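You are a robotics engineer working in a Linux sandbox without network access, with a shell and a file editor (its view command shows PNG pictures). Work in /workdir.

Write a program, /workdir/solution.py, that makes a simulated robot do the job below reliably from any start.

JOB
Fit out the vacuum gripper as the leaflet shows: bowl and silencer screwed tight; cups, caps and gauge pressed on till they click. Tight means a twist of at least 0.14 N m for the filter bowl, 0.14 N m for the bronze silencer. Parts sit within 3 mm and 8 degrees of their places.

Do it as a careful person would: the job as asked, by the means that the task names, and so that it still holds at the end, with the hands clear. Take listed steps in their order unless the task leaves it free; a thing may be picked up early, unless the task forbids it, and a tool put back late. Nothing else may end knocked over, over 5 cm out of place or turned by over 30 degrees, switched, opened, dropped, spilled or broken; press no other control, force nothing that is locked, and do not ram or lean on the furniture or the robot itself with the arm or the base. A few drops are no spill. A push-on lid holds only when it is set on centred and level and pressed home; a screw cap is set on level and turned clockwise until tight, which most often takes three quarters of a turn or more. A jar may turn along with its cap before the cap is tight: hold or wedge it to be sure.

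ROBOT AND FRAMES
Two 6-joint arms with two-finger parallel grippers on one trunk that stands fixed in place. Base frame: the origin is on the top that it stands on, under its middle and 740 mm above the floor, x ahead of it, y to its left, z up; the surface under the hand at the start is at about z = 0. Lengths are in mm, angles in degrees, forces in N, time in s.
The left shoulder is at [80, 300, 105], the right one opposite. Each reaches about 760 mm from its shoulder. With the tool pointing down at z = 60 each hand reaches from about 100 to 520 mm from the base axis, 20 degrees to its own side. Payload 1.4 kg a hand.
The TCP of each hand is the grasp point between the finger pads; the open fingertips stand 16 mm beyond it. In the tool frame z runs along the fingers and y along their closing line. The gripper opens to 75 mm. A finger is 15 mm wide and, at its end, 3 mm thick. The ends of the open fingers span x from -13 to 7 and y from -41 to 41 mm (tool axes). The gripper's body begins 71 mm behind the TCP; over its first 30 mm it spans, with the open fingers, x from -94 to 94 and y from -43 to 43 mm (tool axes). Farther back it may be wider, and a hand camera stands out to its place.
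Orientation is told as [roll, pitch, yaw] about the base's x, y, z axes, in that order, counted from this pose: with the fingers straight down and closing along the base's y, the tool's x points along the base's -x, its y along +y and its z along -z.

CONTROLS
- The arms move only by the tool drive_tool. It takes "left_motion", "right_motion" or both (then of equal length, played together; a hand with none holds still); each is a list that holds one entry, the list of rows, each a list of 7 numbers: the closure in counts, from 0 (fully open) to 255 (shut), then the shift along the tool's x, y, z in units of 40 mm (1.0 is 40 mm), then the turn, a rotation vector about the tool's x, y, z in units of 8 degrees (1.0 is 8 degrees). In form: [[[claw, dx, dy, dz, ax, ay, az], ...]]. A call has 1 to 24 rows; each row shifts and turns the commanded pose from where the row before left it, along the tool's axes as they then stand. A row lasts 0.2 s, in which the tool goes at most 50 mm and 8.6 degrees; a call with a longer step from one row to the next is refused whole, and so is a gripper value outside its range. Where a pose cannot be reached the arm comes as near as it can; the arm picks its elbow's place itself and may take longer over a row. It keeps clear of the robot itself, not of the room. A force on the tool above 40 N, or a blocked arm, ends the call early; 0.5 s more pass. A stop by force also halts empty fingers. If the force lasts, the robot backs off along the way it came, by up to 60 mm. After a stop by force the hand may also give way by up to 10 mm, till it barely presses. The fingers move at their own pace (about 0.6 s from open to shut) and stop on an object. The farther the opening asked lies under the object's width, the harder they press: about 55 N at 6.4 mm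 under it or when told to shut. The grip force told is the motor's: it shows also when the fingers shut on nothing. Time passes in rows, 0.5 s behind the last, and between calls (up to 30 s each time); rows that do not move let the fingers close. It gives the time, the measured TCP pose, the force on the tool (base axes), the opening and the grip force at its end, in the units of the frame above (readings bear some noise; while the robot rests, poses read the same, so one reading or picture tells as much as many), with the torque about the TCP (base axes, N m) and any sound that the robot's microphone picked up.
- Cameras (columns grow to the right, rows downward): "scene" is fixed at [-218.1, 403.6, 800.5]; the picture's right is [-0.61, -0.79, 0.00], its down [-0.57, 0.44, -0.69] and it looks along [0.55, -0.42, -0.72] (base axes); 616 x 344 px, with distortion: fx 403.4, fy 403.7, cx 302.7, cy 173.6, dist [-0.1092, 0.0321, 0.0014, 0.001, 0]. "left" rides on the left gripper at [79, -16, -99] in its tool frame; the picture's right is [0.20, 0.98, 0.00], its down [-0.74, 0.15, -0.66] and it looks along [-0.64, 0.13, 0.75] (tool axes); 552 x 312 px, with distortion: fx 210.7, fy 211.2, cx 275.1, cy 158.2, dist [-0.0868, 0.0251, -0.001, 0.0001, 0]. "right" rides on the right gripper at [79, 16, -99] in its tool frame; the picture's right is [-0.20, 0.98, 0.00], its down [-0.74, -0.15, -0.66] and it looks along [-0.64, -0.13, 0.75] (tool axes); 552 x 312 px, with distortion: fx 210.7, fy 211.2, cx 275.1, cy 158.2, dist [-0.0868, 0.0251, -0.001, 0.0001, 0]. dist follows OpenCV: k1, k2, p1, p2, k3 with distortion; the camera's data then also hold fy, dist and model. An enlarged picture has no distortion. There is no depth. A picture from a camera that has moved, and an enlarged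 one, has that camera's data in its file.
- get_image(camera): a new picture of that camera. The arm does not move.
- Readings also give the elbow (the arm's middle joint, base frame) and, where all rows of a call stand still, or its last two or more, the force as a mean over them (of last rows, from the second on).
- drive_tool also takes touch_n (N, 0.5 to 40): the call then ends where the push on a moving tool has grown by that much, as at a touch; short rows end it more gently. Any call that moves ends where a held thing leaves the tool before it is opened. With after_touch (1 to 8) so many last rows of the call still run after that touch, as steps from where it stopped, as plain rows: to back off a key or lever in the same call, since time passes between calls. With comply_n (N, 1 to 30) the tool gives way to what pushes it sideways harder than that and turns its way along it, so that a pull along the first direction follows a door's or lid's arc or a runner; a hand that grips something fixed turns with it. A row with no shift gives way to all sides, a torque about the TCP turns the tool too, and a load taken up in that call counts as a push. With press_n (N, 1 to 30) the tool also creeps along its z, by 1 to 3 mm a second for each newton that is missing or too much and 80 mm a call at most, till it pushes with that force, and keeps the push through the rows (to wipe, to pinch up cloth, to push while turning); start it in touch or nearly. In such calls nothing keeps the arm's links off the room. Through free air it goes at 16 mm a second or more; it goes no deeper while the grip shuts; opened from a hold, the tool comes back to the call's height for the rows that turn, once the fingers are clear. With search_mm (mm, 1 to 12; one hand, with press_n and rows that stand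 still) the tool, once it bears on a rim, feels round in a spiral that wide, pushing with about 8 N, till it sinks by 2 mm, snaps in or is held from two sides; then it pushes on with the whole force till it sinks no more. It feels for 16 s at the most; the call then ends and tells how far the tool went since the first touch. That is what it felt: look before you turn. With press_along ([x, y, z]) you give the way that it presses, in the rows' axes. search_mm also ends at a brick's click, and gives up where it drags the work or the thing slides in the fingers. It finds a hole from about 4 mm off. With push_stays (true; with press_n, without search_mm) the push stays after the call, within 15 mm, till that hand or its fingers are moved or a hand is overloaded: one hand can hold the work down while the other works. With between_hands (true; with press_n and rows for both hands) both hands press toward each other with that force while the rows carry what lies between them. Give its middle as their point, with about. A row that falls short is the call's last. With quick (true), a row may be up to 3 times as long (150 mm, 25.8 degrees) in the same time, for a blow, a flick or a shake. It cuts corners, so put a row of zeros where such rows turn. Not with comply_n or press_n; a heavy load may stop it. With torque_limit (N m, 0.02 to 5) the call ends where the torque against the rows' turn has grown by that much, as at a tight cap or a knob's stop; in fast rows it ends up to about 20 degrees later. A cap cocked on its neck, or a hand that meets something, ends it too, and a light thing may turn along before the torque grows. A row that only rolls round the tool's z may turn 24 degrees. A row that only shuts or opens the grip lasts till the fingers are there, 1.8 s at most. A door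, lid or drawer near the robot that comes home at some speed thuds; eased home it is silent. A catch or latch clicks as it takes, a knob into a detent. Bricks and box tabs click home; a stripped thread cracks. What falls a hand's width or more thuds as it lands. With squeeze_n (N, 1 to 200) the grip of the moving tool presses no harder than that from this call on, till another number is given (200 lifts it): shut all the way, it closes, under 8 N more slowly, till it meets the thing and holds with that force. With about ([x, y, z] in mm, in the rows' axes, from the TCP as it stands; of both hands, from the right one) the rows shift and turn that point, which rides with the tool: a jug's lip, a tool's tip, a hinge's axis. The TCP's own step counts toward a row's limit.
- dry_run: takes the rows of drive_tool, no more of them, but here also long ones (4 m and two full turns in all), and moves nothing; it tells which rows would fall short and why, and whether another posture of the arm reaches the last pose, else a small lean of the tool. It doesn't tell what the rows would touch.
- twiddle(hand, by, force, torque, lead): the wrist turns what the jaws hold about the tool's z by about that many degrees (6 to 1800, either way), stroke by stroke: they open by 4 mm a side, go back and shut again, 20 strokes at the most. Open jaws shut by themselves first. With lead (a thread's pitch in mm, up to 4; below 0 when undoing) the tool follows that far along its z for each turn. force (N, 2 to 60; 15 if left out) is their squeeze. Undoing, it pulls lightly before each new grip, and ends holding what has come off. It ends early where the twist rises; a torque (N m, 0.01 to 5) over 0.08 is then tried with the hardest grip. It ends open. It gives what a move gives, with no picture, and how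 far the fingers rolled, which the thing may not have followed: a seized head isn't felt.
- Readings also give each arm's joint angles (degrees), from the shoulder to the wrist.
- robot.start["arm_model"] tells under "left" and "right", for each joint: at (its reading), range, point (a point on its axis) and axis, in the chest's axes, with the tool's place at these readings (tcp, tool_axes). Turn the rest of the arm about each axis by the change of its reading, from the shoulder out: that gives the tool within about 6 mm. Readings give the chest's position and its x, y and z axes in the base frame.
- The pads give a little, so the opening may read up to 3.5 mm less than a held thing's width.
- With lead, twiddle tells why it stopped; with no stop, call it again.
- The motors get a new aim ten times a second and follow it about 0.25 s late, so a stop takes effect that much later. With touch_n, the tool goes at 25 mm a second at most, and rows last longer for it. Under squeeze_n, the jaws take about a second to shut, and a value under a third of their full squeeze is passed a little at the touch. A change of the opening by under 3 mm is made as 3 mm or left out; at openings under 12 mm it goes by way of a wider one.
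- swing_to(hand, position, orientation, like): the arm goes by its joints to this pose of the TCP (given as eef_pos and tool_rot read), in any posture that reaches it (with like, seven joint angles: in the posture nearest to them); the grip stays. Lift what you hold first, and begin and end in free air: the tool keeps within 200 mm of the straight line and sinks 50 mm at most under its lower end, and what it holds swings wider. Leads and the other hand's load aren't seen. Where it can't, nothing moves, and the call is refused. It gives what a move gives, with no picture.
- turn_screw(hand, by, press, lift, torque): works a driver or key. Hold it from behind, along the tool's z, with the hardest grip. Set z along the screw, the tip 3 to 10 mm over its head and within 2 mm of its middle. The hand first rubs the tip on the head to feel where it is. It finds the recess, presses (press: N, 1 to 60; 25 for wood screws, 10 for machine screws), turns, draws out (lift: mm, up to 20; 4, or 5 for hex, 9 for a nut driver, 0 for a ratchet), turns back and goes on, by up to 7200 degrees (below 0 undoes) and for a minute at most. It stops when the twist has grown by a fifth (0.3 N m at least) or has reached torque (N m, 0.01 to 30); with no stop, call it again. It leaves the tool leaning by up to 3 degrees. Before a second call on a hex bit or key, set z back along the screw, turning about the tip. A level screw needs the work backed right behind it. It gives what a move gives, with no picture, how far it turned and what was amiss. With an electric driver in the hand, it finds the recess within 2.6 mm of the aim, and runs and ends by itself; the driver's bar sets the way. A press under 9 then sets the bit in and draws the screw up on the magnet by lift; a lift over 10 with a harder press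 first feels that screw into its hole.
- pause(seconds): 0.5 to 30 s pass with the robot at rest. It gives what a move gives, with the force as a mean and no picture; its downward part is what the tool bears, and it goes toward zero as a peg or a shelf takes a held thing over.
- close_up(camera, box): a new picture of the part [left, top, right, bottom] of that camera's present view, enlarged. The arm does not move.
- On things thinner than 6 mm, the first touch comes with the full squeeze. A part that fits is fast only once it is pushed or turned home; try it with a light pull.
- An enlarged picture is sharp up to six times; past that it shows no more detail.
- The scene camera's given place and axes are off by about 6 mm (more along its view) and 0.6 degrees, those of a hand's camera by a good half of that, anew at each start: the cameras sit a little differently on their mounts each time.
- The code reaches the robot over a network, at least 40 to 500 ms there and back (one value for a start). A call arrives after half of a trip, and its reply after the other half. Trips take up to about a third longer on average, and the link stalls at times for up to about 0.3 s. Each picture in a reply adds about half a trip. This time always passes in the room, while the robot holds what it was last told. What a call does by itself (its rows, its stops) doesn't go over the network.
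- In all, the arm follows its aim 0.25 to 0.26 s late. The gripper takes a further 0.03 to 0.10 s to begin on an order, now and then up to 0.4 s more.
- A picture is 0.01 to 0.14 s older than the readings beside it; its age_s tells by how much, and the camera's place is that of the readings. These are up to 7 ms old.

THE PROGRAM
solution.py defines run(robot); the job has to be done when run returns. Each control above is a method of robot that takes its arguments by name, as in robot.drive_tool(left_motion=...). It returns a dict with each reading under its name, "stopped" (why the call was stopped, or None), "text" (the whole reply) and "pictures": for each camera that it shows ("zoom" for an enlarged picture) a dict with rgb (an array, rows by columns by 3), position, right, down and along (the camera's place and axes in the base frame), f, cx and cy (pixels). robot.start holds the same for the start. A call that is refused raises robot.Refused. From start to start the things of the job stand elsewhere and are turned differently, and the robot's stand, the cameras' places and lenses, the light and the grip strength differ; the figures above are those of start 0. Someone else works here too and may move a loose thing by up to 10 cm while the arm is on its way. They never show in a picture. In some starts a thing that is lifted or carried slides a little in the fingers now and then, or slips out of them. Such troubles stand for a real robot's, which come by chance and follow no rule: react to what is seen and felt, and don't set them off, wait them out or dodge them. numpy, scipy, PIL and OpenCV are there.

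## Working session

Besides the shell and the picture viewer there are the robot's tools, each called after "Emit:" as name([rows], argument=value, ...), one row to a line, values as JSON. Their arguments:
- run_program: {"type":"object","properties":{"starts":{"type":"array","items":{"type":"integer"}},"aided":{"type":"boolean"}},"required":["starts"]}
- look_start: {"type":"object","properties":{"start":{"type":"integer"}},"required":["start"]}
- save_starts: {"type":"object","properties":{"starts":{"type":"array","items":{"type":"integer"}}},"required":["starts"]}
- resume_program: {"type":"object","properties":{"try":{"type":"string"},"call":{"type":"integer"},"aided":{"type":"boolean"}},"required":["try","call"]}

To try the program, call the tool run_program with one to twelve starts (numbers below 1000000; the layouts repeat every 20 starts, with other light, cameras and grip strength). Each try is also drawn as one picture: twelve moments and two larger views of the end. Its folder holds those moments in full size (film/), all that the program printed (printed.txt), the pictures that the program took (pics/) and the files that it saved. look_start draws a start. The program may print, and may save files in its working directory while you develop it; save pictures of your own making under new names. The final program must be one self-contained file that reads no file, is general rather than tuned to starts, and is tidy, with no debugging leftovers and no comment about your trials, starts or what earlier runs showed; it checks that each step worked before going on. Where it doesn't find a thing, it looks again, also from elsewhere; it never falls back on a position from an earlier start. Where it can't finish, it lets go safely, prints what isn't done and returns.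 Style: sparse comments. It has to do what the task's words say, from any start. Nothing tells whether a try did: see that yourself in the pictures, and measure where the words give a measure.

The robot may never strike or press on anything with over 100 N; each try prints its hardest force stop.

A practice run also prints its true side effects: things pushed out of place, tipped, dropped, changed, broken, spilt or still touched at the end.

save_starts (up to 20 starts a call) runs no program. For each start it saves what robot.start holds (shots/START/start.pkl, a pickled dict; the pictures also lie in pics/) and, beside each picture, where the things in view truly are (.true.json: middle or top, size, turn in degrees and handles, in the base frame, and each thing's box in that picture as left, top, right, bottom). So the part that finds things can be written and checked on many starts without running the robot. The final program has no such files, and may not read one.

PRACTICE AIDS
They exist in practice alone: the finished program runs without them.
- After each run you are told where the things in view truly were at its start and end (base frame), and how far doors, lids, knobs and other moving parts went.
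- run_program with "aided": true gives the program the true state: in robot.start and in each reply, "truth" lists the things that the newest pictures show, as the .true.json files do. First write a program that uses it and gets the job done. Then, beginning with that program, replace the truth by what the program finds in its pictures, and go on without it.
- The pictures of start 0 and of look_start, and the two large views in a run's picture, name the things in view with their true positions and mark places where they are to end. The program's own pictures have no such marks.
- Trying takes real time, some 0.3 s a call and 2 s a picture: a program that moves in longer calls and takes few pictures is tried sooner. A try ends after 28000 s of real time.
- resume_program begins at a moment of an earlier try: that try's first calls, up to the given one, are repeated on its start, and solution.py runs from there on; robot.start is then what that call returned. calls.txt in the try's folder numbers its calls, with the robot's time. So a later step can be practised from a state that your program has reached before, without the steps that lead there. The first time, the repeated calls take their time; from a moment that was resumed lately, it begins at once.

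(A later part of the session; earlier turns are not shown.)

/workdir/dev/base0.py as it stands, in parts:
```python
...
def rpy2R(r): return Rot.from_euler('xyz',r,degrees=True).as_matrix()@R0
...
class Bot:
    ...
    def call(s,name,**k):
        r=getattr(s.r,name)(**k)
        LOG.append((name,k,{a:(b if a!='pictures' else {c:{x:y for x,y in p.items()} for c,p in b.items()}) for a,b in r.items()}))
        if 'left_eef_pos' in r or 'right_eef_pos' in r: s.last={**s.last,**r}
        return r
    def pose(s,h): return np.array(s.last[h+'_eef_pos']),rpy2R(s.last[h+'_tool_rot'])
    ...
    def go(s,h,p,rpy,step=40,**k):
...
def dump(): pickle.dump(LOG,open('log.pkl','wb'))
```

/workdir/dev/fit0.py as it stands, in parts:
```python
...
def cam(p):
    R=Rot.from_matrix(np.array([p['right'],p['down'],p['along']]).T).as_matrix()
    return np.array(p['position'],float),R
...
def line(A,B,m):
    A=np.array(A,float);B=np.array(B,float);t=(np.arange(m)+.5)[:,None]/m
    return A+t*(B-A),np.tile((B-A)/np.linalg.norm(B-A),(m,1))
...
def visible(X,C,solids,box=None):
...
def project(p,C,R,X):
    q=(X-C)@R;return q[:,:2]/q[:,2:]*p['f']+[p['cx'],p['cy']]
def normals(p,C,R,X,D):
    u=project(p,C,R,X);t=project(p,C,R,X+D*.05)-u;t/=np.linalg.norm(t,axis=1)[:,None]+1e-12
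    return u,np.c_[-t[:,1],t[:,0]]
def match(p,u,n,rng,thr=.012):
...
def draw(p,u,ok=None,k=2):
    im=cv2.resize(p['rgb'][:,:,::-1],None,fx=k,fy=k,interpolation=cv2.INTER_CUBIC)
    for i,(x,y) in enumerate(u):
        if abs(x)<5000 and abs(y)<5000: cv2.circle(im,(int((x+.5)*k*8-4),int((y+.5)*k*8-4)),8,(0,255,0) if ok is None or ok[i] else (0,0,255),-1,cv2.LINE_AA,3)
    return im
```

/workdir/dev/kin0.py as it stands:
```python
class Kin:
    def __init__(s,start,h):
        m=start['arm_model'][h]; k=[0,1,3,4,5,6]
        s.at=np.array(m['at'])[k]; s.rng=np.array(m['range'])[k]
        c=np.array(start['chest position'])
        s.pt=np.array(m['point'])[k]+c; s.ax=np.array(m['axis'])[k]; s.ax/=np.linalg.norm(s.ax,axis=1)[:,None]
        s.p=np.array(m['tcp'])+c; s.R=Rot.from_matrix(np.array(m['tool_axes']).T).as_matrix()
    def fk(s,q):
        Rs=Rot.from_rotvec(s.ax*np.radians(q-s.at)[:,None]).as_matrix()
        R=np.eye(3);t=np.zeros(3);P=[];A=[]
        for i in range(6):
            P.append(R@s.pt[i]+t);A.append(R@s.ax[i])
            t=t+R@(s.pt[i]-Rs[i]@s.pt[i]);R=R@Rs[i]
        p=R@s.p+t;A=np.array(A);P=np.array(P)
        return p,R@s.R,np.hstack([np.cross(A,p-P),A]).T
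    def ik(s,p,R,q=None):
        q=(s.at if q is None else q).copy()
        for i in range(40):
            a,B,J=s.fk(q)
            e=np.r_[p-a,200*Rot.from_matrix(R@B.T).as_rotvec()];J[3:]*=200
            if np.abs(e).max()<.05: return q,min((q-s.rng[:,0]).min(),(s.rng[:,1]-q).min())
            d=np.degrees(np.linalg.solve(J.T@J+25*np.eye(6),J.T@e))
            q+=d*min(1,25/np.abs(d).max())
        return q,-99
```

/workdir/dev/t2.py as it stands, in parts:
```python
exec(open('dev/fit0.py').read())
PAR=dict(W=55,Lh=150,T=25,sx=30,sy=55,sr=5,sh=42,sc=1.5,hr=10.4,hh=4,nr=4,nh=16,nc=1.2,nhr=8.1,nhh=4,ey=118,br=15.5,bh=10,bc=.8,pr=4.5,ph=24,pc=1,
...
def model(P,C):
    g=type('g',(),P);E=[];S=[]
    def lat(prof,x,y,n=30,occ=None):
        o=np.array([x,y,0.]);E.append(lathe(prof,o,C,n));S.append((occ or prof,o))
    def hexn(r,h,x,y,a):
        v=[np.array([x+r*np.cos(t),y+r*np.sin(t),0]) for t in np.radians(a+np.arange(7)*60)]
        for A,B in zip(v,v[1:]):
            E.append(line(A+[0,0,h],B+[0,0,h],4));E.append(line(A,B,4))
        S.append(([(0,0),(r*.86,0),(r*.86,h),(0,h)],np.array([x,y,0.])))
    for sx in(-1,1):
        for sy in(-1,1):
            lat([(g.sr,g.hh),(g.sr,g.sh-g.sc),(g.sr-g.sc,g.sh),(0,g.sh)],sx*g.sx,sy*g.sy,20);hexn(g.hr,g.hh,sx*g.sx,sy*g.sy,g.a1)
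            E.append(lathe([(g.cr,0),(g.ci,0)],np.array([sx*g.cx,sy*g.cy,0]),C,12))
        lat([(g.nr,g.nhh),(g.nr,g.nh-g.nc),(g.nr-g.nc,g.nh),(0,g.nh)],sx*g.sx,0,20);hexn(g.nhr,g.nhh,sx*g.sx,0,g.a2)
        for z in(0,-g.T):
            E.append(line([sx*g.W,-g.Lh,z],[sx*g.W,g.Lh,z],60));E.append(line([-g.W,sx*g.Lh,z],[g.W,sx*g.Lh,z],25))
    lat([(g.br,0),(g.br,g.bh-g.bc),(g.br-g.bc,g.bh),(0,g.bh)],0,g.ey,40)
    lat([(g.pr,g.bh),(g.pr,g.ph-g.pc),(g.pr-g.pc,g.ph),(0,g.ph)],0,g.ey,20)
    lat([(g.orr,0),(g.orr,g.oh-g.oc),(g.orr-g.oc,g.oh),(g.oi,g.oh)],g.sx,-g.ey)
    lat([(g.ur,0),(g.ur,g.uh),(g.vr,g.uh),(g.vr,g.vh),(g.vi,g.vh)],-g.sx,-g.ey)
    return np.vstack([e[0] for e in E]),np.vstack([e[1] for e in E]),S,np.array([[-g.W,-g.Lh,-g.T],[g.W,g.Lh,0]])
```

View /workdir/pics/a.png

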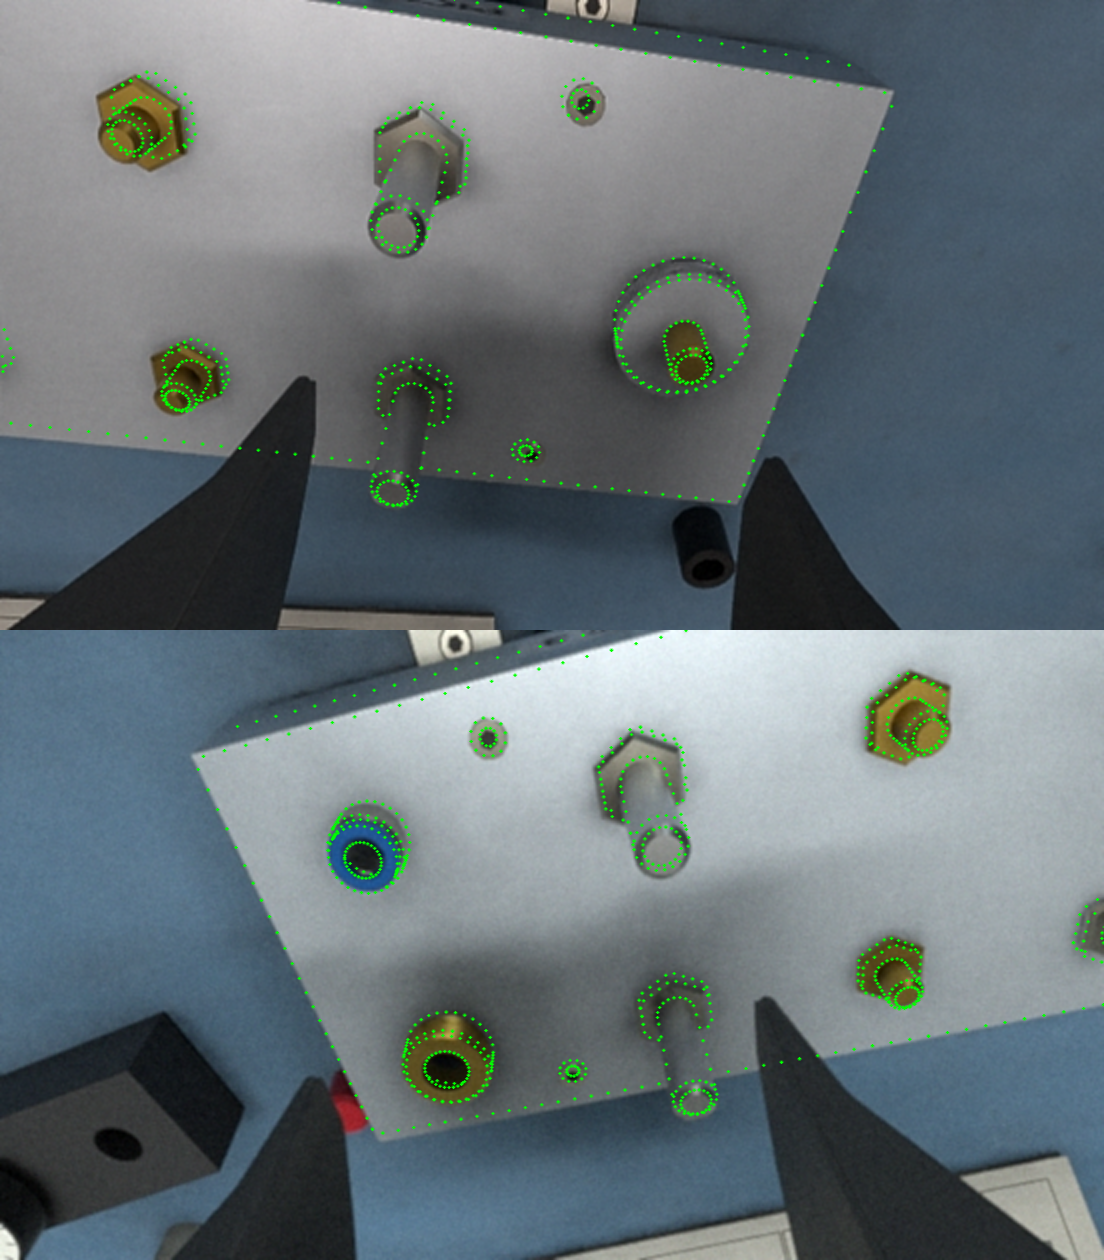

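```bash
cd /workdir; cat > dev/t3.py <<'E'
exec(open('dev/t2.py').read())
out,M,o=pickle.load(open('dev/init.pkl','rb'))
L=pickle.load(open('runs/004_start1/log.pkl','rb'))
H=[r['pictures']['zoom'] for n,k,r in L if n=='close_up' and k['camera']!='scene']
V=[[H[v-1],C,R] for v,C,R in out[1:]]+[[dict(json.load(open('runs/002_start1/pics/008_zoom.json')),rgb=cv2.imread('runs/002_start1/pics/008_zoom.png')[:,:,::-1]),*out[0][1:]]]
PAR.update(W=56,nr=4.5,nhr=9.2,nh=17,sh=43,sr=5.3,cy=87)
def fmask(p):
    m=(cv2.blur(p['rgb'].astype(np.float32).max(2),(5,5))<62).astype(np.uint8)
    n,lab,st,_=cv2.connectedComponentsWithStats(m);m=np.isin(lab,[i for i in range(1,n) if st[i,4]>2500]).astype(np.uint8)
    return cv2.dilate(m,np.ones((9,9),np.uint8))
def joint(V,PAR,free,rngs):
  for rng in rngs:
    obs=[]
    for p,C,R in V:
        X,D,S,box=model(PAR,C);ok=visible(X,C,S,box)&(((X-C)@R)[:,2]>10);u,n=normals(p,C,R,X,D);h,w=p['rgb'].shape[:2]
        ok&=(u[:,0]>3)&(u[:,0]<w-4)&(u[:,1]>3)&(u[:,1]<h-4);i=np.where(ok)[0]
        i=i[fmask(p)[u[i,1].astype(int),u[i,0].astype(int)]==0]
        d,good,g=match(p,u[i],n[i],rng);i=i[good];obs.append((i,u[i]+n[i]*d[good,None],n[i],np.sqrt(np.minimum(g[good],.08)/.08),len(X)))
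    def unpack(x):
        P=dict(PAR);P.update({k:PAR[k]+v for k,v in zip(free,x)});d=x[len(free):].reshape(-1,6)
        return P,[[p,C+e[:3],Rot.from_rotvec(e[3:]/200).as_matrix()@R] for (p,C,R),e in zip(V,d)]
    def res(x):
        P,W=unpack(x);r=[]
        for (p,C,R),(i,t,n,w,_) in zip(W,obs):
            r.append(((project(p,C,R,model(P,C)[0][i])-t)*n).sum(1)*w)
        return np.r_[np.concatenate(r),x[:len(free)]*.3]
    x=np.zeros(len(free)+6*len(V));r0=res(x);J=np.zeros((len(r0),len(x)))
    for j in range(len(free)): e=x.copy();e[j]=.01;J[:,j]=(res(e)-r0)/.01
    st=np.r_[0,np.cumsum([len(o[0]) for o in obs])]
    for j in range(6):
        e=x.copy();e[len(free)+j::6]=.01;d=(res(e)-r0)/.01
        for v in range(len(V)): J[st[v]:st[v+1],len(free)+6*v+j]=d[st[v]:st[v+1]]
    for it in range(10):
        r=r0+J@x;w=1/(1+(r/(rng*.2))**2);x=-np.linalg.solve(J.T@(J*w[:,None])+1e-6*np.eye(len(x)),J.T@(w*r0))
    PAR,V=unpack(x);print(rng,len(r),np.median(abs(r)).round(3))
  return V,PAR
if __name__=='__main__':
    V,PAR=joint(V,PAR,[],[5,4])
    V,PAR=joint(V,PAR,['W','sx','sy','ey','cx','cy','sh','nh'],[5,4,4,3,3])
    V,PAR=joint(V,PAR,[k for k in PAR if k not in('Lh','a1','a2')],[3,3,2.5,2,2,2,2,1.5,1.5])
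    print({k:round(float(v),2) for k,v in PAR.items()})
    pickle.dump((V,PAR),open('dev/man1.pkl','wb'))
    ims=[]
    for p,C,R in V:
        X,D,S,box=model(PAR,C);ok=visible(X,C,S,box)
        ims.append(draw(p,project(p,C,R,X[ok]))[:630])
    cv2.imwrite('pics/a.png',np.vstack([ims[2],ims[4]]))
E
python3 dev/t3.py
```

```text
5 5194 0.743
4 5175 0.661
5 5199 0.68
4 5176 0.65
4 5176 0.629
3 5119 0.581
3 5117 0.574
3 5137 0.46
3 4958 0.44
2.5 4890 0.412
2 4765 0.398
2 4715 0.388
2 4942 0.382
2 4834 0.374
1.5 4756 0.349
1.5 4707 0.35
{'W': 56.4, 'Lh': 150.0, 'T': 30.72, 'sx': 29.78, 'sy': 56.18, 'sr': 5.06, 'sh': 42.13, 'sc': 1.48, 'hr': 10.01, 'hh': 4.18, 'nr': 3.98, 'nh': 15.12, 'nc': 1.09, 'nhr': 9.17, 'nhh': 2.41, 'ey': 119.29, 'br': 15.13, 'bh': 10.77, 'bc': -0.01, 'pr': 4.95, 'ph': 24.77, 'pc': 1.1, 'orr': 11.76, 'oh': 9.33, 'oc': 0.94, 'oi': 6.28, 'ur': 8.47, 'uh': 6.2, 'vr': 7.75, 'vh': 8.59, 'vi': 4.45, 'cx': 45.08, 'cy': 86.88, 'cr': 4.1, 'ci': 1.67, 'a1': 0.0, 'a2': 0.0}
```

View /workdir/pics/a.png

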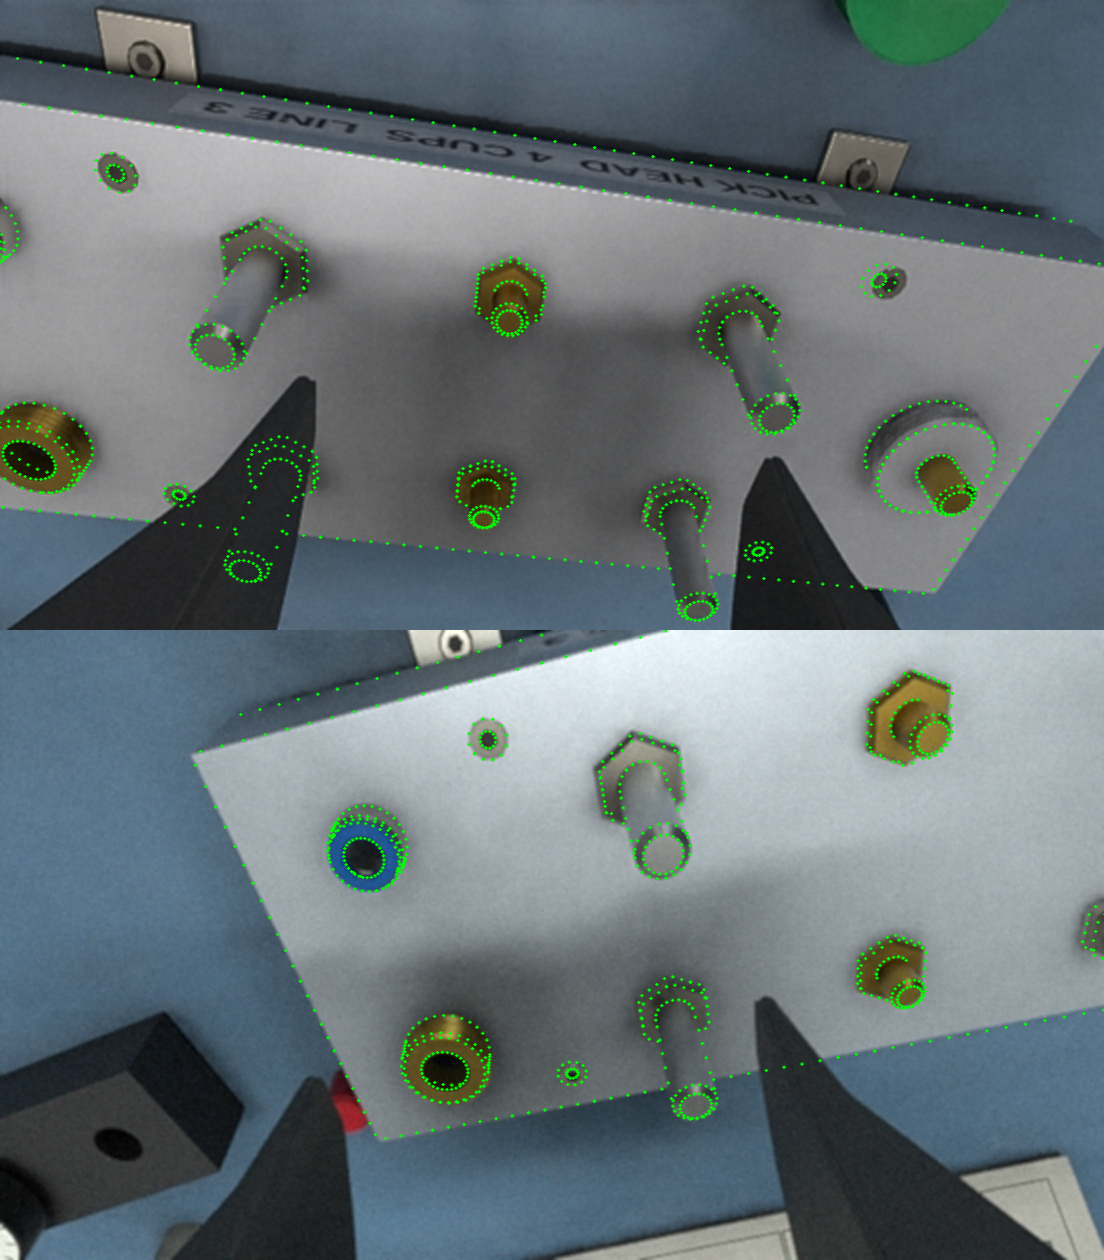

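```bash
cd /workdir; python3 - <<'E'
s=open('dev/t2.py').read()
s=s.replace("        o=np.array([x,y,0.]);E.append","        x,y=off(x,y);o=np.array([x,y,0.]);E.append").replace("        v=[np.array([x+r","        x,y=off(x,y);v=[np.array([x+r").replace("np.array([sx*g.cx,sy*g.cy,0])","np.array([*off(sx*g.cx,sy*g.cy),0])")
s=s.replace("    def lat(","    def off(x,y):\n        k=f'{int(round(x/15))}_{int(round(y/29))}';return x+P.get('x'+k,0),y+P.get('y'+k,0)\n    def lat(")
open('dev/t2.py','w').write(s)
E
cat > dev/t4.py <<'E'
__name__='x'
exec(open('dev/t3.py').read())
V,PAR=pickle.load(open('dev/man1.pkl','rb'))
ks=[a+k for k in ['2_2','2_-2','-2_2','-2_-2','2_0','-2_0','3_3','3_-3','-3_3','-3_-3','0_4','2_-4','-2_-4'] for a in 'xy']
PAR.update({k:0 for k in ks});PAR['bc']=1
V,PAR=joint(V,PAR,ks+['W','sh','nh'],[5,4,3,3,2,2])
V,PAR=joint(V,PAR,[k for k in PAR if k not in('Lh','a1','a2','sx','sy','cx','cy','ey')],[2,2,2,1.5,1.5])
print({k:round(float(v),2) for k,v in PAR.items()})
pickle.dump((V,PAR),open('dev/man2.pkl','wb'))
E
python3 dev/t4.py
```

```text
5 5011 0.335
4 5024 0.306
3 4992 0.278
3 4989 0.273
2 4882 0.255
2 4881 0.248
2 4899 0.192
2 4971 0.188
2 4879 0.184
1.5 4998 0.177
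1.5 4953 0.175
{'W': 55.8, 'Lh': 150.0, 'T': 30.75, 'sx': 29.78, 'sy': 56.18, 'sr': 5.06, 'sh': 41.62, 'sc': 1.51, 'hr': 9.78, 'hh': 4.29, 'nr': 3.95, 'nh': 14.68, 'nc': 1.14, 'nhr': 9.11, 'nhh': 2.12, 'ey': 119.29, 'br': 15.21, 'bh': 10.22, 'bc': -0.0, 'pr': 4.95, 'ph': 24.45, 'pc': 1.46, 'orr': 11.57, 'oh': 9.54, 'oc': 0.97, 'oi': 6.16, 'ur': 7.95, 'uh': 6.4, 'vr': 7.74, 'vh': 9.99, 'vi': 4.28, 'cx': 45.08, 'cy': 86.88, 'cr': 4.03, 'ci': 1.59, 'a1': 0.0, 'a2': 0.0, 'x2_2': 0.02, 'y2_2': -2.72, 'x2_-2': -0.02, 'y2_-2': -2.47, 'x-2_2': 0.5, 'y-2_2': -2.74, 'x-2_-2': 0.48, 'y-2_-2': -2.42, 'x2_0': 0.19, 'y2_0': -2.49, 'x-2_0': 0.58, 'y-2_0': -2.55, 'x3_3': 0.24, 'y3_3': 0.27, 'x3_-3': 0.08, 'y3_-3': -1.2, 'x-3_3': -0.48, 'y-3_3': -2.27, 'x-3_-3': 0.52, 'y-3_-3': -1.22, 'x0_4': 0.11, 'y0_4': -1.68, 'x2_-4': -0.76, 'y2_-4': -0.46, 'x-2_-4': -0.62, 'y-2_-4': -0.38}
```

```bash
cd /workdir; cat dev/base0.py dev/kin0.py > solution.py; cat >> solution.py <<'E'
def toolR(h,p,tilt,roll=0):
    b=np.array([60,300 if h=='left' else -300]); a=np.degrees(np.arctan2(p[1]-b[1],p[0]-b[0]))+roll
    return rpy2R([0,-tilt,a])
def run(robot):
    b=Bot(robot);t0=time.time()
    rng=np.random.default_rng(1)
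    for h in ('left','right'):
        K=Kin(robot.start,h);n=0
        sg=1 if h=='left' else -1
        b.go(h,[330,sg*250,140],toolR(h,[330,sg*250],10))
        while n<22:
            p=np.array([rng.uniform(240,420),rng.uniform(-70,220) if h=='left' else rng.uniform(-160,100),rng.uniform(120,150)])
            R=toolR(h,p,rng.uniform(0,22),rng.uniform(-90,90))
            c=p+R@[79,0,-99];d=R@[-.64,0,.75];x=c+d*(48-c[2])/d[2]
            if abs(x[0]-335)>50 or abs(x[1]-47)>130: continue
            p0,Ra=b.pose(h);rv=Rot.from_matrix(Ra.T@R).as_rotvec();q=None;ok=True
            for s in np.linspace(0,1,8):
                q,m=K.ik(p0+s*(p-p0),Ra@Rot.from_rotvec(rv*s).as_matrix(),q);ok&=m>(2 if s>.9 else .5)
            if not ok: continue
            n+=1
            b.go(h,p,R)
            b.call('close_up',camera=h,box=[138,45,414,201] if n%3 else [60,20,490,262])
        b.go(h,[330,sg*300,130],toolR(h,[330,sg*300],10))
    print(time.time()-t0)
    for c in (0,80,130,190,255):
        b.claw['right']=c
        r=b.call('drive_tool',right_motion=[[[c,0,0,0,0,0,0]]])
        print(c,r['right_width'],r['right_grip_force'])
        b.call('close_up',camera='right',box=[0,0,552,312])
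    b.claw['right']=0
    b.go('right',[330,-110,200],[0,-45,80])
    for yaw in (-90,-45,0,45,-130):
        b.go('left',[330,130,135],[0,0,yaw])
        b.call('close_up',camera='right',box=[130,90,420,255])
    print(time.time()-t0)
    dump()
E
```

```text
(no output)
```

Emit:
run_program(starts=[1,21])

```text
start 1: the program ran to its end; ended at 138 s after 113 calls; force stops 0; side effects: none; picture: runs/007_start1/film.png
truly, at the start (base frame, mm): spacer sleeve middle [233.0, 211.0, 13.0], turned 140.0 degrees; spacer sleeve middle [182.0, 367.0, 13.0], turned -157.0 degrees; spacer sleeve middle [437.0, 208.0, 13.0], turned 122.0 degrees; spacer sleeve middle [283.0, 347.0, 13.0], turned 105.0 degrees; filter element middle [460.0, -208.0, 13.0], turned -16.0 degrees; ejector cartridge middle [156.0, -20.0, 22.0], turned 21.0 degrees; suction cup middle [114.0, 137.0, 18.0], turned -69.0 degrees; suction cup middle [231.0, 125.0, 18.0], turned -64.0 degrees; suction cup middle [154.0, 48.0, 18.0], turned -55.0 degrees; suction cup middle [420.0, 398.0, 18.0], turned 128.0 degrees; blanking cap middle [216.0, -213.0, 9.0], turned 96.0 degrees; blanking cap middle [399.0, -114.0, 9.0], turned -21.0 degrees; filter bowl middle [348.0, -344.0, 22.0], turned -116.0 degrees; bronze silencer middle [235.0, -59.0, 16.0], turned 123.0 degrees; vacuum gauge middle [389.0, -232.0, 38.0], turned -81.0 degrees; parts stand middle [385.0, -207.0, 17.0], turned -81.0 degrees
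truly, at the end (base frame, mm): spacer sleeve middle [233.0, 211.0, 13.0], turned 140.0 degrees; spacer sleeve middle [182.0, 367.0, 13.0], turned -157.0 degrees; spacer sleeve middle [437.0, 208.0, 13.0], turned 122.0 degrees; spacer sleeve middle [283.0, 347.0, 13.0], turned 105.0 degrees; ejector cartridge middle [156.0, -20.0, 22.0], turned 21.0 degrees; suction cup middle [114.0, 137.0, 18.0], turned -69.0 degrees; suction cup middle [231.0, 125.0, 18.0], turned -64.0 degrees; suction cup middle [154.0, 48.0, 18.0], turned -55.0 degrees; suction cup middle [420.0, 398.0, 18.0], turned 128.0 degrees; blanking cap middle [216.0, -213.0, 9.0], turned 96.0 degrees; filter bowl middle [348.0, -344.0, 22.0], turned -116.0 degrees; bronze silencer middle [235.0, -59.0, 16.0], turned 123.0 degrees; parts stand middle [385.0, -207.0, 17.0], turned -81.0 degrees; gripper leaflet middle [598.0, -67.0, 133.0], turned -87.0 degrees
144.85211777687073
0 75.2 0.1
80 51.2 0.0
130 36.8 0.0
190 19.2 0.0
255 0.0 40.0
175.50046300888062

start 21: the program ran to its end; ended at 123 s after 113 calls; force stops 0; side effects: none; picture: runs/007_start21/film.png
truly, at the start (base frame, mm): spacer sleeve middle [233.0, 211.0, 13.0], turned 140.0 degrees; spacer sleeve middle [182.0, 367.0, 13.0], turned -157.0 degrees; spacer sleeve middle [437.0, 208.0, 13.0], turned 122.0 degrees; spacer sleeve middle [283.0, 347.0, 13.0], turned 105.0 degrees; filter element middle [460.0, -208.0, 13.0], turned -16.0 degrees; ejector cartridge middle [156.0, -20.0, 22.0], turned 21.0 degrees; suction cup middle [114.0, 137.0, 18.0], turned -69.0 degrees; suction cup middle [231.0, 125.0, 18.0], turned -64.0 degrees; suction cup middle [154.0, 48.0, 18.0], turned -55.0 degrees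; suction cup middle [420.0, 398.0, 18.0], turned 128.0 degrees; blanking cap middle [216.0, -213.0, 9.0], turned 96.0 degrees; blanking cap middle [399.0, -114.0, 9.0], turned -21.0 degrees; filter bowl middle [348.0, -344.0, 22.0], turned -116.0 degrees; bronze silencer middle [235.0, -59.0, 16.0], turned 123.0 degrees; vacuum gauge middle [389.0, -232.0, 38.0], turned -81.0 degrees; parts stand middle [385.0, -207.0, 17.0], turned -81.0 degrees
truly, at the end (base frame, mm): spacer sleeve middle [233.0, 211.0, 13.0], turned 140.0 degrees; spacer sleeve middle [182.0, 367.0, 13.0], turned -157.0 degrees; spacer sleeve middle [437.0, 208.0, 13.0], turned 122.0 degrees; spacer sleeve middle [283.0, 347.0, 13.0], turned 105.0 degrees; ejector cartridge middle [156.0, -20.0, 22.0], turned 21.0 degrees; suction cup middle [114.0, 137.0, 18.0], turned -69.0 degrees; suction cup middle [231.0, 125.0, 18.0], turned -64.0 degrees; suction cup middle [154.0, 48.0, 18.0], turned -55.0 degrees; suction cup middle [420.0, 398.0, 18.0], turned 128.0 degrees; blanking cap middle [216.0, -213.0, 9.0], turned 96.0 degrees; filter bowl middle [348.0, -344.0, 22.0], turned -116.0 degrees; bronze silencer middle [235.0, -59.0, 16.0], turned 123.0 degrees; parts stand middle [385.0, -207.0, 17.0], turned -81.0 degrees; gripper leaflet middle [598.0, -67.0, 133.0], turned -87.0 degrees
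134.54608249664307
0 75.0 0.1
80 51.0 0.2
130 37.0 0.0
190 19.0 0.2
255 0.0 40.1
163.06630516052246
```

```bash
cd /workdir; python3 - <<'E'
import cv2, numpy as np,glob,pickle
L=pickle.load(open('runs/007_start21/log.pkl','rb'))
ims=[cv2.resize(r['pictures']['zoom']['rgb'][:,:,::-1],(552,312)) for n,k,r in L if n=='close_up'][-10:]
ims=[(255*(i/255.)**.7).astype(np.uint8) for i in ims]
ims=[ims[i] for i in (0,2,3,4,5,6,7,8,9)]
cv2.imwrite('pics/a.png',np.vstack([np.hstack(ims[i*3:i*3+3]) for i in range(3)]))
E
```

```text
(no output)
```

View /workdir/pics/a.png

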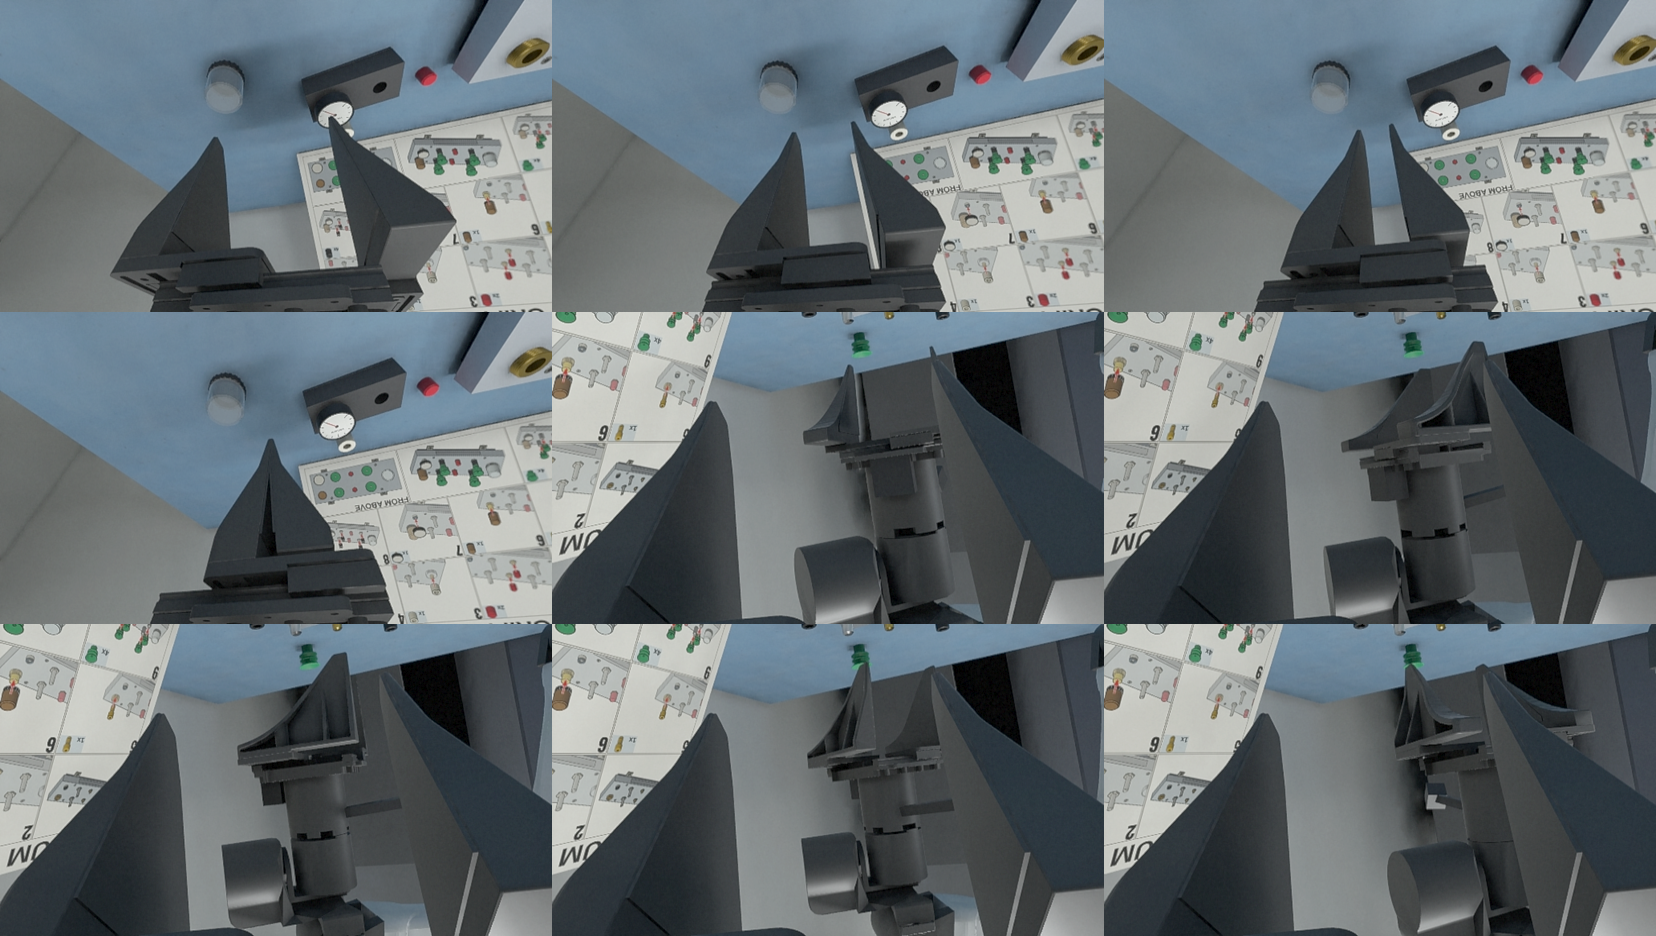

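```bash
cd /workdir; cat > dev/t5.py <<'E'
exec(open('dev/fit0.py').read());exec(open('dev/base0.py').read())
out=[]
L=pickle.load(open('runs/007_start21/log.pkl','rb'))
I=[i for i,l in enumerate(L) if l[0]=='close_up'][-5:]
for j,plane in((2,'y'),(0,'x')):
    i=I[j];p=L[i][2]['pictures']['zoom'];r=L[i-1][2];C,R=cam(p);t=np.array(r['left_eef_pos']);Rt=rpy2R(r['left_tool_rot'])
    a,b=np.meshgrid(np.arange(-110,110,.3),np.arange(-130,40,.3))
    X=np.stack([a,a*0-37.5,b],-1) if plane=='y' else np.stack([a*0-3,a,b],-1)
    u=project(p,C,R,X.reshape(-1,3)@Rt.T+t).reshape(*a.shape,2).astype(np.float32)
    im=cv2.remap((255*(p['rgb'][:,:,::-1]/255.)**.6).astype(np.uint8),u[...,0],u[...,1],cv2.INTER_CUBIC)
    for g in range(-100,101,20):
        x=int((g+110)/.3);cv2.line(im,(x,0),(x,600),(0,255,255),1);cv2.putText(im,str(g),(x+2,12),0,.4,(0,255,255))
    for g in range(-120,41,20):
        y=int((g+130)/.3);cv2.line(im,(0,y),(800,y),(0,255,255),1);cv2.putText(im,str(g),(2,y-2),0,.4,(0,255,255))
    out.append(im)
cv2.imwrite('pics/a.png',np.hstack(out))
E
python3 dev/t5.py
```

```text
(no output)
```

View /workdir/pics/a.png

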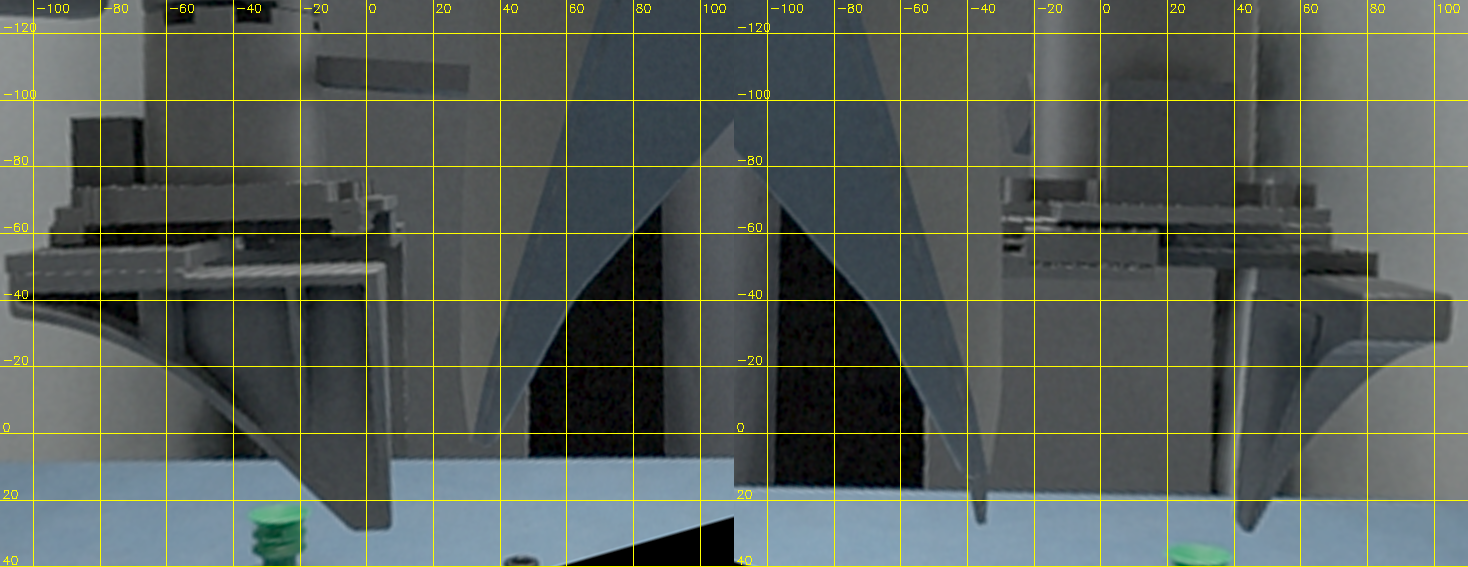

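```bash
cd /workdir; mkdir -p src; cat > src/a_geom.py <<'E'
import cv2
import numpy as np
from numpy.linalg import inv, norm
from scipy.spatial.transform import Rotation as Rot

X, Y, Z = np.eye(3)


# ---------------------------------------------------------------- geometry

def pose(p=(0, 0, 0), R=None):
    T = np.eye(4)
    T[:3, 3] = p
    if R is not None:
        T[:3, :3] = R
    return T


def spin(degrees):
    return Rot.from_rotvec(degrees, degrees=True).as_matrix()


def spin_of(R):
    return Rot.from_matrix(R).as_rotvec(degrees=True)


def twist(v):
    return pose(v[:3], spin(v[3:]))


def twist_of(T):
    return np.r_[T[:3, 3], spin_of(T[:3, :3])]


def move(T, P):
    return P @ T[:3, :3].T + T[:3, 3]


def shifted(T, d):
    return pose(d) @ T


def unit(v):
    return v / (norm(v, axis=-1, keepdims=True) + 1e-12)


def angle(a, b):
    return np.degrees(np.arctan2(norm(np.cross(a, b)), a @ b))


def turn_onto(a, b):
    return spin(unit(np.cross(a, b)) * angle(a, b))


def blend(A, B, s):
    R = A[:3, :3] @ spin(s * spin_of(A[:3, :3].T @ B[:3, :3]))
    return pose(A[:3, 3] + s * (B[:3, 3] - A[:3, 3]), R)


def tool_axes(roll, pitch, yaw):
    return Rot.from_euler('xyz', [roll, pitch, yaw], degrees=True).as_matrix() @ np.diag([-1., 1, -1])


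def segment(a, b, step=2.):
    a, b = np.asarray(a, float), np.asarray(b, float)
    n = max(2, int(norm(b - a) / step))
    return a + (np.arange(n)[:, None] + .5) / n * (b - a), np.tile(unit(b - a), (n, 1))


def circle(r, z, step=1.5):
    t = np.linspace(0, 2 * np.pi, int(np.clip(2 * np.pi * r / step, 10, 64)), endpoint=False)
    return np.c_[r * np.cos(t), r * np.sin(t), 0 * t + z], np.c_[-np.sin(t), np.cos(t), 0 * t]


def join(edges):
    return np.vstack([e[0] for e in edges]), np.vstack([e[1] for e in edges])


E
cat > dev/t6.py <<'E'
# global alignment of all manifold views with the provisional model
__name__='x'
exec(open('dev/t3.py').read());exec(open('src/a_geom.py').read())
V,PAR=pickle.load(open('dev/man2.pkl','rb'))
_,M,o=pickle.load(open('dev/init.pkl','rb'))
M=Rot.from_euler('z',0.85,degrees=True).as_matrix().T
def emaps(p):
    im=cv2.GaussianBlur(np.sqrt(p['rgb'].astype(np.float32)/255+.01),(0,0),1.)
    gx=cv2.Sobel(im,cv2.CV_32F,1,0)/8;gy=cv2.Sobel(im,cv2.CV_32F,0,1)/8
    a,b,c=(gx*gx).sum(2),(gx*gy).sum(2),(gy*gy).sum(2)
    g=np.sqrt(np.hypot(a-c,2*b));th=.5*np.arctan2(2*b,a-c);m=g*g/(g*g+.018**2)
    return [cv2.copyMakeBorder(cv2.GaussianBlur(cv2.dilate(m*np.cos(th-k*np.pi/8)**8,np.ones((3,3))),(0,0),1.5),*[120]*4,cv2.BORDER_CONSTANT,value=.1) for k in range(8)]
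def search(p,C,R,W=50):
    E=emaps(p);X,D,S,box=model(PAR,C);ok=visible(X,C,S,box)&(((X-C)@R)[:,2]>20);X,D=X[ok][::2],D[ok][::2];best=(-1e9,)
    h,w=p['rgb'].shape[:2]
    for roll in np.arange(-6,6.1,2):
      for dz in (-10,-5,0,5,10):
        R2=R@spin([0,0,roll]);C2=C+R[:,2]*dz
        u,n=normals(p,C2,R2,X,D);k=np.round(np.arctan2(n[:,1],n[:,0])/np.pi*8).astype(int)%8;u=np.round(u).astype(int)
        acc=np.zeros((2*W+1,2*W+1),np.float32)
        for (x,y),j in zip(u,k):
            if -60<x<w+60 and -60<y<h+60: acc+=E[j][y+120-W:y+121+W,x+120-W:x+121+W]-.1
        y,x=np.unravel_index(acc.argmax(),acc.shape)
        if acc.max()>best[0]: best=(acc.max(),C2,R2@spin(np.degrees([(y-W)/p['f'],-(x-W)/p['f'],0])))
    return best
def icp(p,C,R,rngs):
    fm=fmask(p)
    for rng in rngs:
        X,D,S,box=model(PAR,C);ok=visible(X,C,S,box)&(((X-C)@R)[:,2]>10);u,n=normals(p,C,R,X,D);h,w=p['rgb'].shape[:2]
        ok&=(u[:,0]>3)&(u[:,0]<w-4)&(u[:,1]>3)&(u[:,1]<h-4);i=np.where(ok)[0];i=i[fm[u[i,1].astype(int),u[i,0].astype(int)]==0];N=len(i)
        d,good,g=match(p,u[i],n[i],rng);i=i[good];d=d[good];w0=np.minimum(g[good],.08)/.08
        J=np.array([((project(p,C+e[:3],spin(e[3:])@R,X[i])-u[i])*n[i]).sum(1)/.01 for e in np.eye(6)*.01]).T;x=np.zeros(6)
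        for it in range(6):
            w=w0/(1+((d-J@x)/(rng*.25))**2);x=np.linalg.solve(J.T@(J*w[:,None])+.01*np.eye(6),J.T@(w*d))
        C=C+x[:3];R=spin(x[3:])@R
    return C,R,(abs(d-J@x)<.7).sum()/N,N
if __name__=='x':
  out=[]
  for run in ('007_start1','007_start21'):
    L=pickle.load(open(f'runs/{run}/log.pkl','rb'))
    I=[i for i,l in enumerate(L) if l[0]=='close_up'][:44]
    for i in I:
        p=L[i][2]['pictures']['zoom'];Cr,Rr=cam(p)
        s,C,R=search(p,M@(Cr-o),M@Rr);C,R,q,N=icp(p,C,R,[8,6,5,4,3,2,2])
        h=L[i][1]['camera'];out.append((run,h,p,C,R,q,L[i-1][2],L[i-1][1]))
        print(run[-2:],h[0],round(q,2),N,(M.T@C+o-Cr).round(0),spin_of(M.T@R@Rr.T).round(1),end=' | ' if len(out)%2 else '\n')
  pickle.dump(out,open('dev/views.pkl','wb'))
E
time python3 dev/t6.py
```

```text
t1 l 0.75 737 [ 3. -2.  2.] [ 1.5  0.2 -1.5] | t1 l 0.77 962 [ 1. -1. -0.] [ 2.1 -0.  -1.8]
t1 l 0.78 1077 [ 1. -4.  1.] [ 1.7  0.1 -1.9] | t1 l 0.75 808 [ 3. -5.  2.] [ 1.9 -0.5 -1.4]
t1 l 0.77 832 [ 4. -4. -0.] [ 2.4 -0.5 -1.6] | t1 l 0.76 1143 [ 2. -3.  0.] [ 1.8 -0.  -2.1]
t1 l 0.78 891 [-5. -4. -4.] [ 2.   0.4 -1.9] | t1 l 0.72 848 [ 5. -9.  0.] [ 1.1 -0.1 -1.8]
t1 l 0.76 1049 [ 4. -8.  0.] [ 1.1  0.1 -1.8] | t1 l 0.77 748 [ 6. -6.  1.] [ 1.9  0.2 -1.8]
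t1 l 0.73 946 [ 3. -7.  1.] [ 1.  -0.  -1.7] | t1 l 0.8 1005 [ 3. -2.  1.] [ 2.  -0.  -1.7]
t1 l 0.76 991 [ 2. -5.  2.] [ 0.9  0.2 -1.8] | t1 l 0.81 828 [ 4. -3.  1.] [ 1.8  0.1 -1.7]
t1 l 0.78 1142 [ 4. -5.  2.] [ 1.9  0.  -1.6] | t1 l 0.76 697 [ 1. -2.  0.] [ 1.9  0.3 -2. ]
t1 l 0.76 688 [ 1. -5.  3.] [ 1.6  0.3 -1.9] | t1 l 0.76 1149 [ 1. -5.  2.] [ 1.4  0.  -1.7]
t1 l 0.74 824 [ 2. -2.  2.] [ 1.4  0.3 -1.7] | t1 l 0.77 755 [-1. -1. -0.] [ 1.8  0.3 -1.8]
t1 l 0.78 820 [ 1. -3.  2.] [ 1.7  0.1 -1.7] | t1 l 0.75 708 [ 5. -7.  2.] [ 1.8  0.3 -1.7]
t1 r 0.67 1105 [ -5. -10.   2.] [ 1.6 -0.7 -0.4] | t1 r 0.69 1031 [-9. -9. -0.] [ 1.9 -0.6 -0.4]
t1 r 0.73 994 [-9. -8. -0.] [ 1.7 -0.4 -0.4] | t1 r 0.67 680 [-10.  -7.   1.] [ 1.8 -0.9  0. ]
t1 r 0.68 833 [-8. -3.  3.] [ 1.6 -0.5 -0.4] | t1 r 0.73 1095 [-9. -4.  1.] [ 1.6 -0.6 -0.5]
t1 r 0.68 784 [-10.  -5.   2.] [ 1.8 -0.6 -0.1] | t1 r 0.72 1015 [-11.  -7.  -0.] [ 1.7 -0.4 -0.5]
t1 r 0.68 970 [-9. -3.  1.] [ 1.6 -0.3 -0.4] | t1 r 0.73 770 [-9. -8. -0.] [ 1.7 -0.3 -0.2]
t1 r 0.64 925 [-11.  -8.  -0.] [ 1.8 -0.4 -0.3] | t1 r 0.61 940 [-4. -9.  2.] [ 1.7 -0.7 -0. ]
t1 r 0.71 1108 [-11.  -7.   1.] [ 1.8 -0.2 -0.1] | t1 r 0.74 643 [-9. -6.  0.] [ 1.9 -1.  -0.2]
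t1 r 0.72 1110 [-10.  -3.   1.] [ 1.6 -0.3 -0.4] | t1 r 0.71 1117 [-11.  -6.   1.] [ 1.7 -0.4 -0. ]
t1 r 0.68 761 [-10.  -4.   2.] [ 1.7 -0.6 -0.1] | t1 r 0.67 962 [-8. -4.  3.] [ 1.6 -0.7 -0.2]
t1 r 0.69 1100 [-7. -9.  1.] [ 1.8 -0.5 -0.2] | t1 r 0.74 973 [-10.  -7.   1.] [ 1.6 -0.3 -0.3]
t1 r 0.65 1143 [-5. -9.  2.] [ 1.6 -1.  -0.1] | t1 r 0.72 1123 [-9. -9.  1.] [ 1.7 -0.5 -0.2]
21 l 0.77 721 [ 1. -3.  9.] [ 1.5  0.2 -1.2] | 21 l 0.82 947 [ 0. -4.  7.] [ 2.3  0.  -1.5]
21 l 0.82 1039 [-1. -6.  9.] [ 1.8 -0.  -1.7] | 21 l 0.8 858 [ 0. -5.  8.] [ 1.9 -0.6 -1.1]
21 l 0.8 836 [ 1. -6.  7.] [ 2.4 -0.6 -1.4] | 21 l 0.83 1164 [ 1. -7.  7.] [ 2.  -0.1 -1.8]
21 l 0.81 877 [-4. -6.  3.] [ 2.   0.6 -1.8] | 21 l 0.75 831 [ 2. -9.  8.] [ 1.1 -0.3 -1.5]
21 l 0.81 1083 [ 2. -7.  7.] [ 1.   0.2 -1.5] | 21 l 0.84 750 [ 3. -9.  8.] [ 1.9  0.1 -1.6]
21 l 0.78 939 [ 1. -6.  8.] [ 0.9  0.  -1.3] | 21 l 0.85 1010 [ 1. -5.  8.] [ 2.1 -0.1 -1.4]
21 l 0.81 1032 [-1. -6.  9.] [ 1.   0.2 -1.6] | 21 l 0.85 792 [ 1. -5.  8.] [ 1.9  0.1 -1.5]
21 l 0.82 1135 [ 2. -7.  9.] [ 1.9 -0.1 -1.4] | 21 l 0.82 729 [-0. -6.  7.] [ 2.1  0.  -1.9]
21 l 0.78 741 [-1. -7.  9.] [ 1.5  0.2 -1.7] | 21 l 0.83 1143 [-2. -5.  9.] [ 1.3 -0.1 -1.4]
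21 l 0.78 835 [-0. -5.  9.] [ 1.5  0.1 -1.5] | 21 l 0.83 768 [-1. -4.  6.] [ 2.   0.4 -1.6]
21 l 0.82 834 [-2. -5.  8.] [ 1.8  0.  -1.5] | 21 l 0.8 715 [ 2. -9.  9.] [ 1.8  0.1 -1.4]
21 r 0.77 1064 [-5. -3.  1.] [ 1.4 -0.5 -0.4] | 21 r 0.78 1032 [-7. -3. -2.] [ 1.7 -0.4 -0.4]
21 r 0.8 983 [-8. -2. -1.] [ 1.5 -0.3 -0.4] | 21 r 0.77 634 [-5. -4. -0.] [ 1.9 -0.7 -0. ]
21 r 0.79 790 [-3. -4.  1.] [ 1.9 -0.4 -0.4] | 21 r 0.8 1005 [-4. -1. -1.] [ 1.6 -0.3 -0.6]
21 r 0.77 729 [-4. -3.  0.] [ 1.9 -0.4 -0.3] | 21 r 0.79 996 [-8. -1. -1.] [ 1.5 -0.2 -0.5]
21 r 0.81 906 [-5. -1. -1.] [ 1.7 -0.1 -0.3] | 21 r 0.76 747 [-11.  -1.  -1.] [ 1.4 -0.2 -0.3]
21 r 0.76 896 [-8. -2. -2.] [ 1.6 -0.1 -0.3] | 21 r 0.78 944 [-4. -4.  2.] [ 1.4 -0.8  0. ]
21 r 0.8 1093 [-8. -2.  1.] [ 1.7  0.  -0.2] | 21 r 0.88 519 [-4. -4. -3.] [ 1.9 -0.8 -0.3]
21 r 0.81 1042 [-5. -0. -1.] [ 1.6  0.  -0.4] | 21 r 0.8 1110 [-8. -1. -1.] [ 1.5 -0.2 -0.1]
21 r 0.81 724 [-5. -3.  0.] [ 1.8 -0.4 -0.2] | 21 r 0.8 950 [-3. -5.  1.] [ 1.9 -0.6 -0.2]
21 r 0.77 1088 [-8. -2. -0.] [ 1.4 -0.3 -0.3] | 21 r 0.77 958 [-8. -2. -1.] [ 1.5 -0.1 -0.3]
21 r 0.78 1119 [-7. -3.  1.] [ 1.4 -0.6 -0.2] | 21 r 0.77 1127 [-8. -3.  1.] [ 1.5 -0.2 -0.2]
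real	2m26.499s
user	2m17.098s
sys	0m8.057s
```

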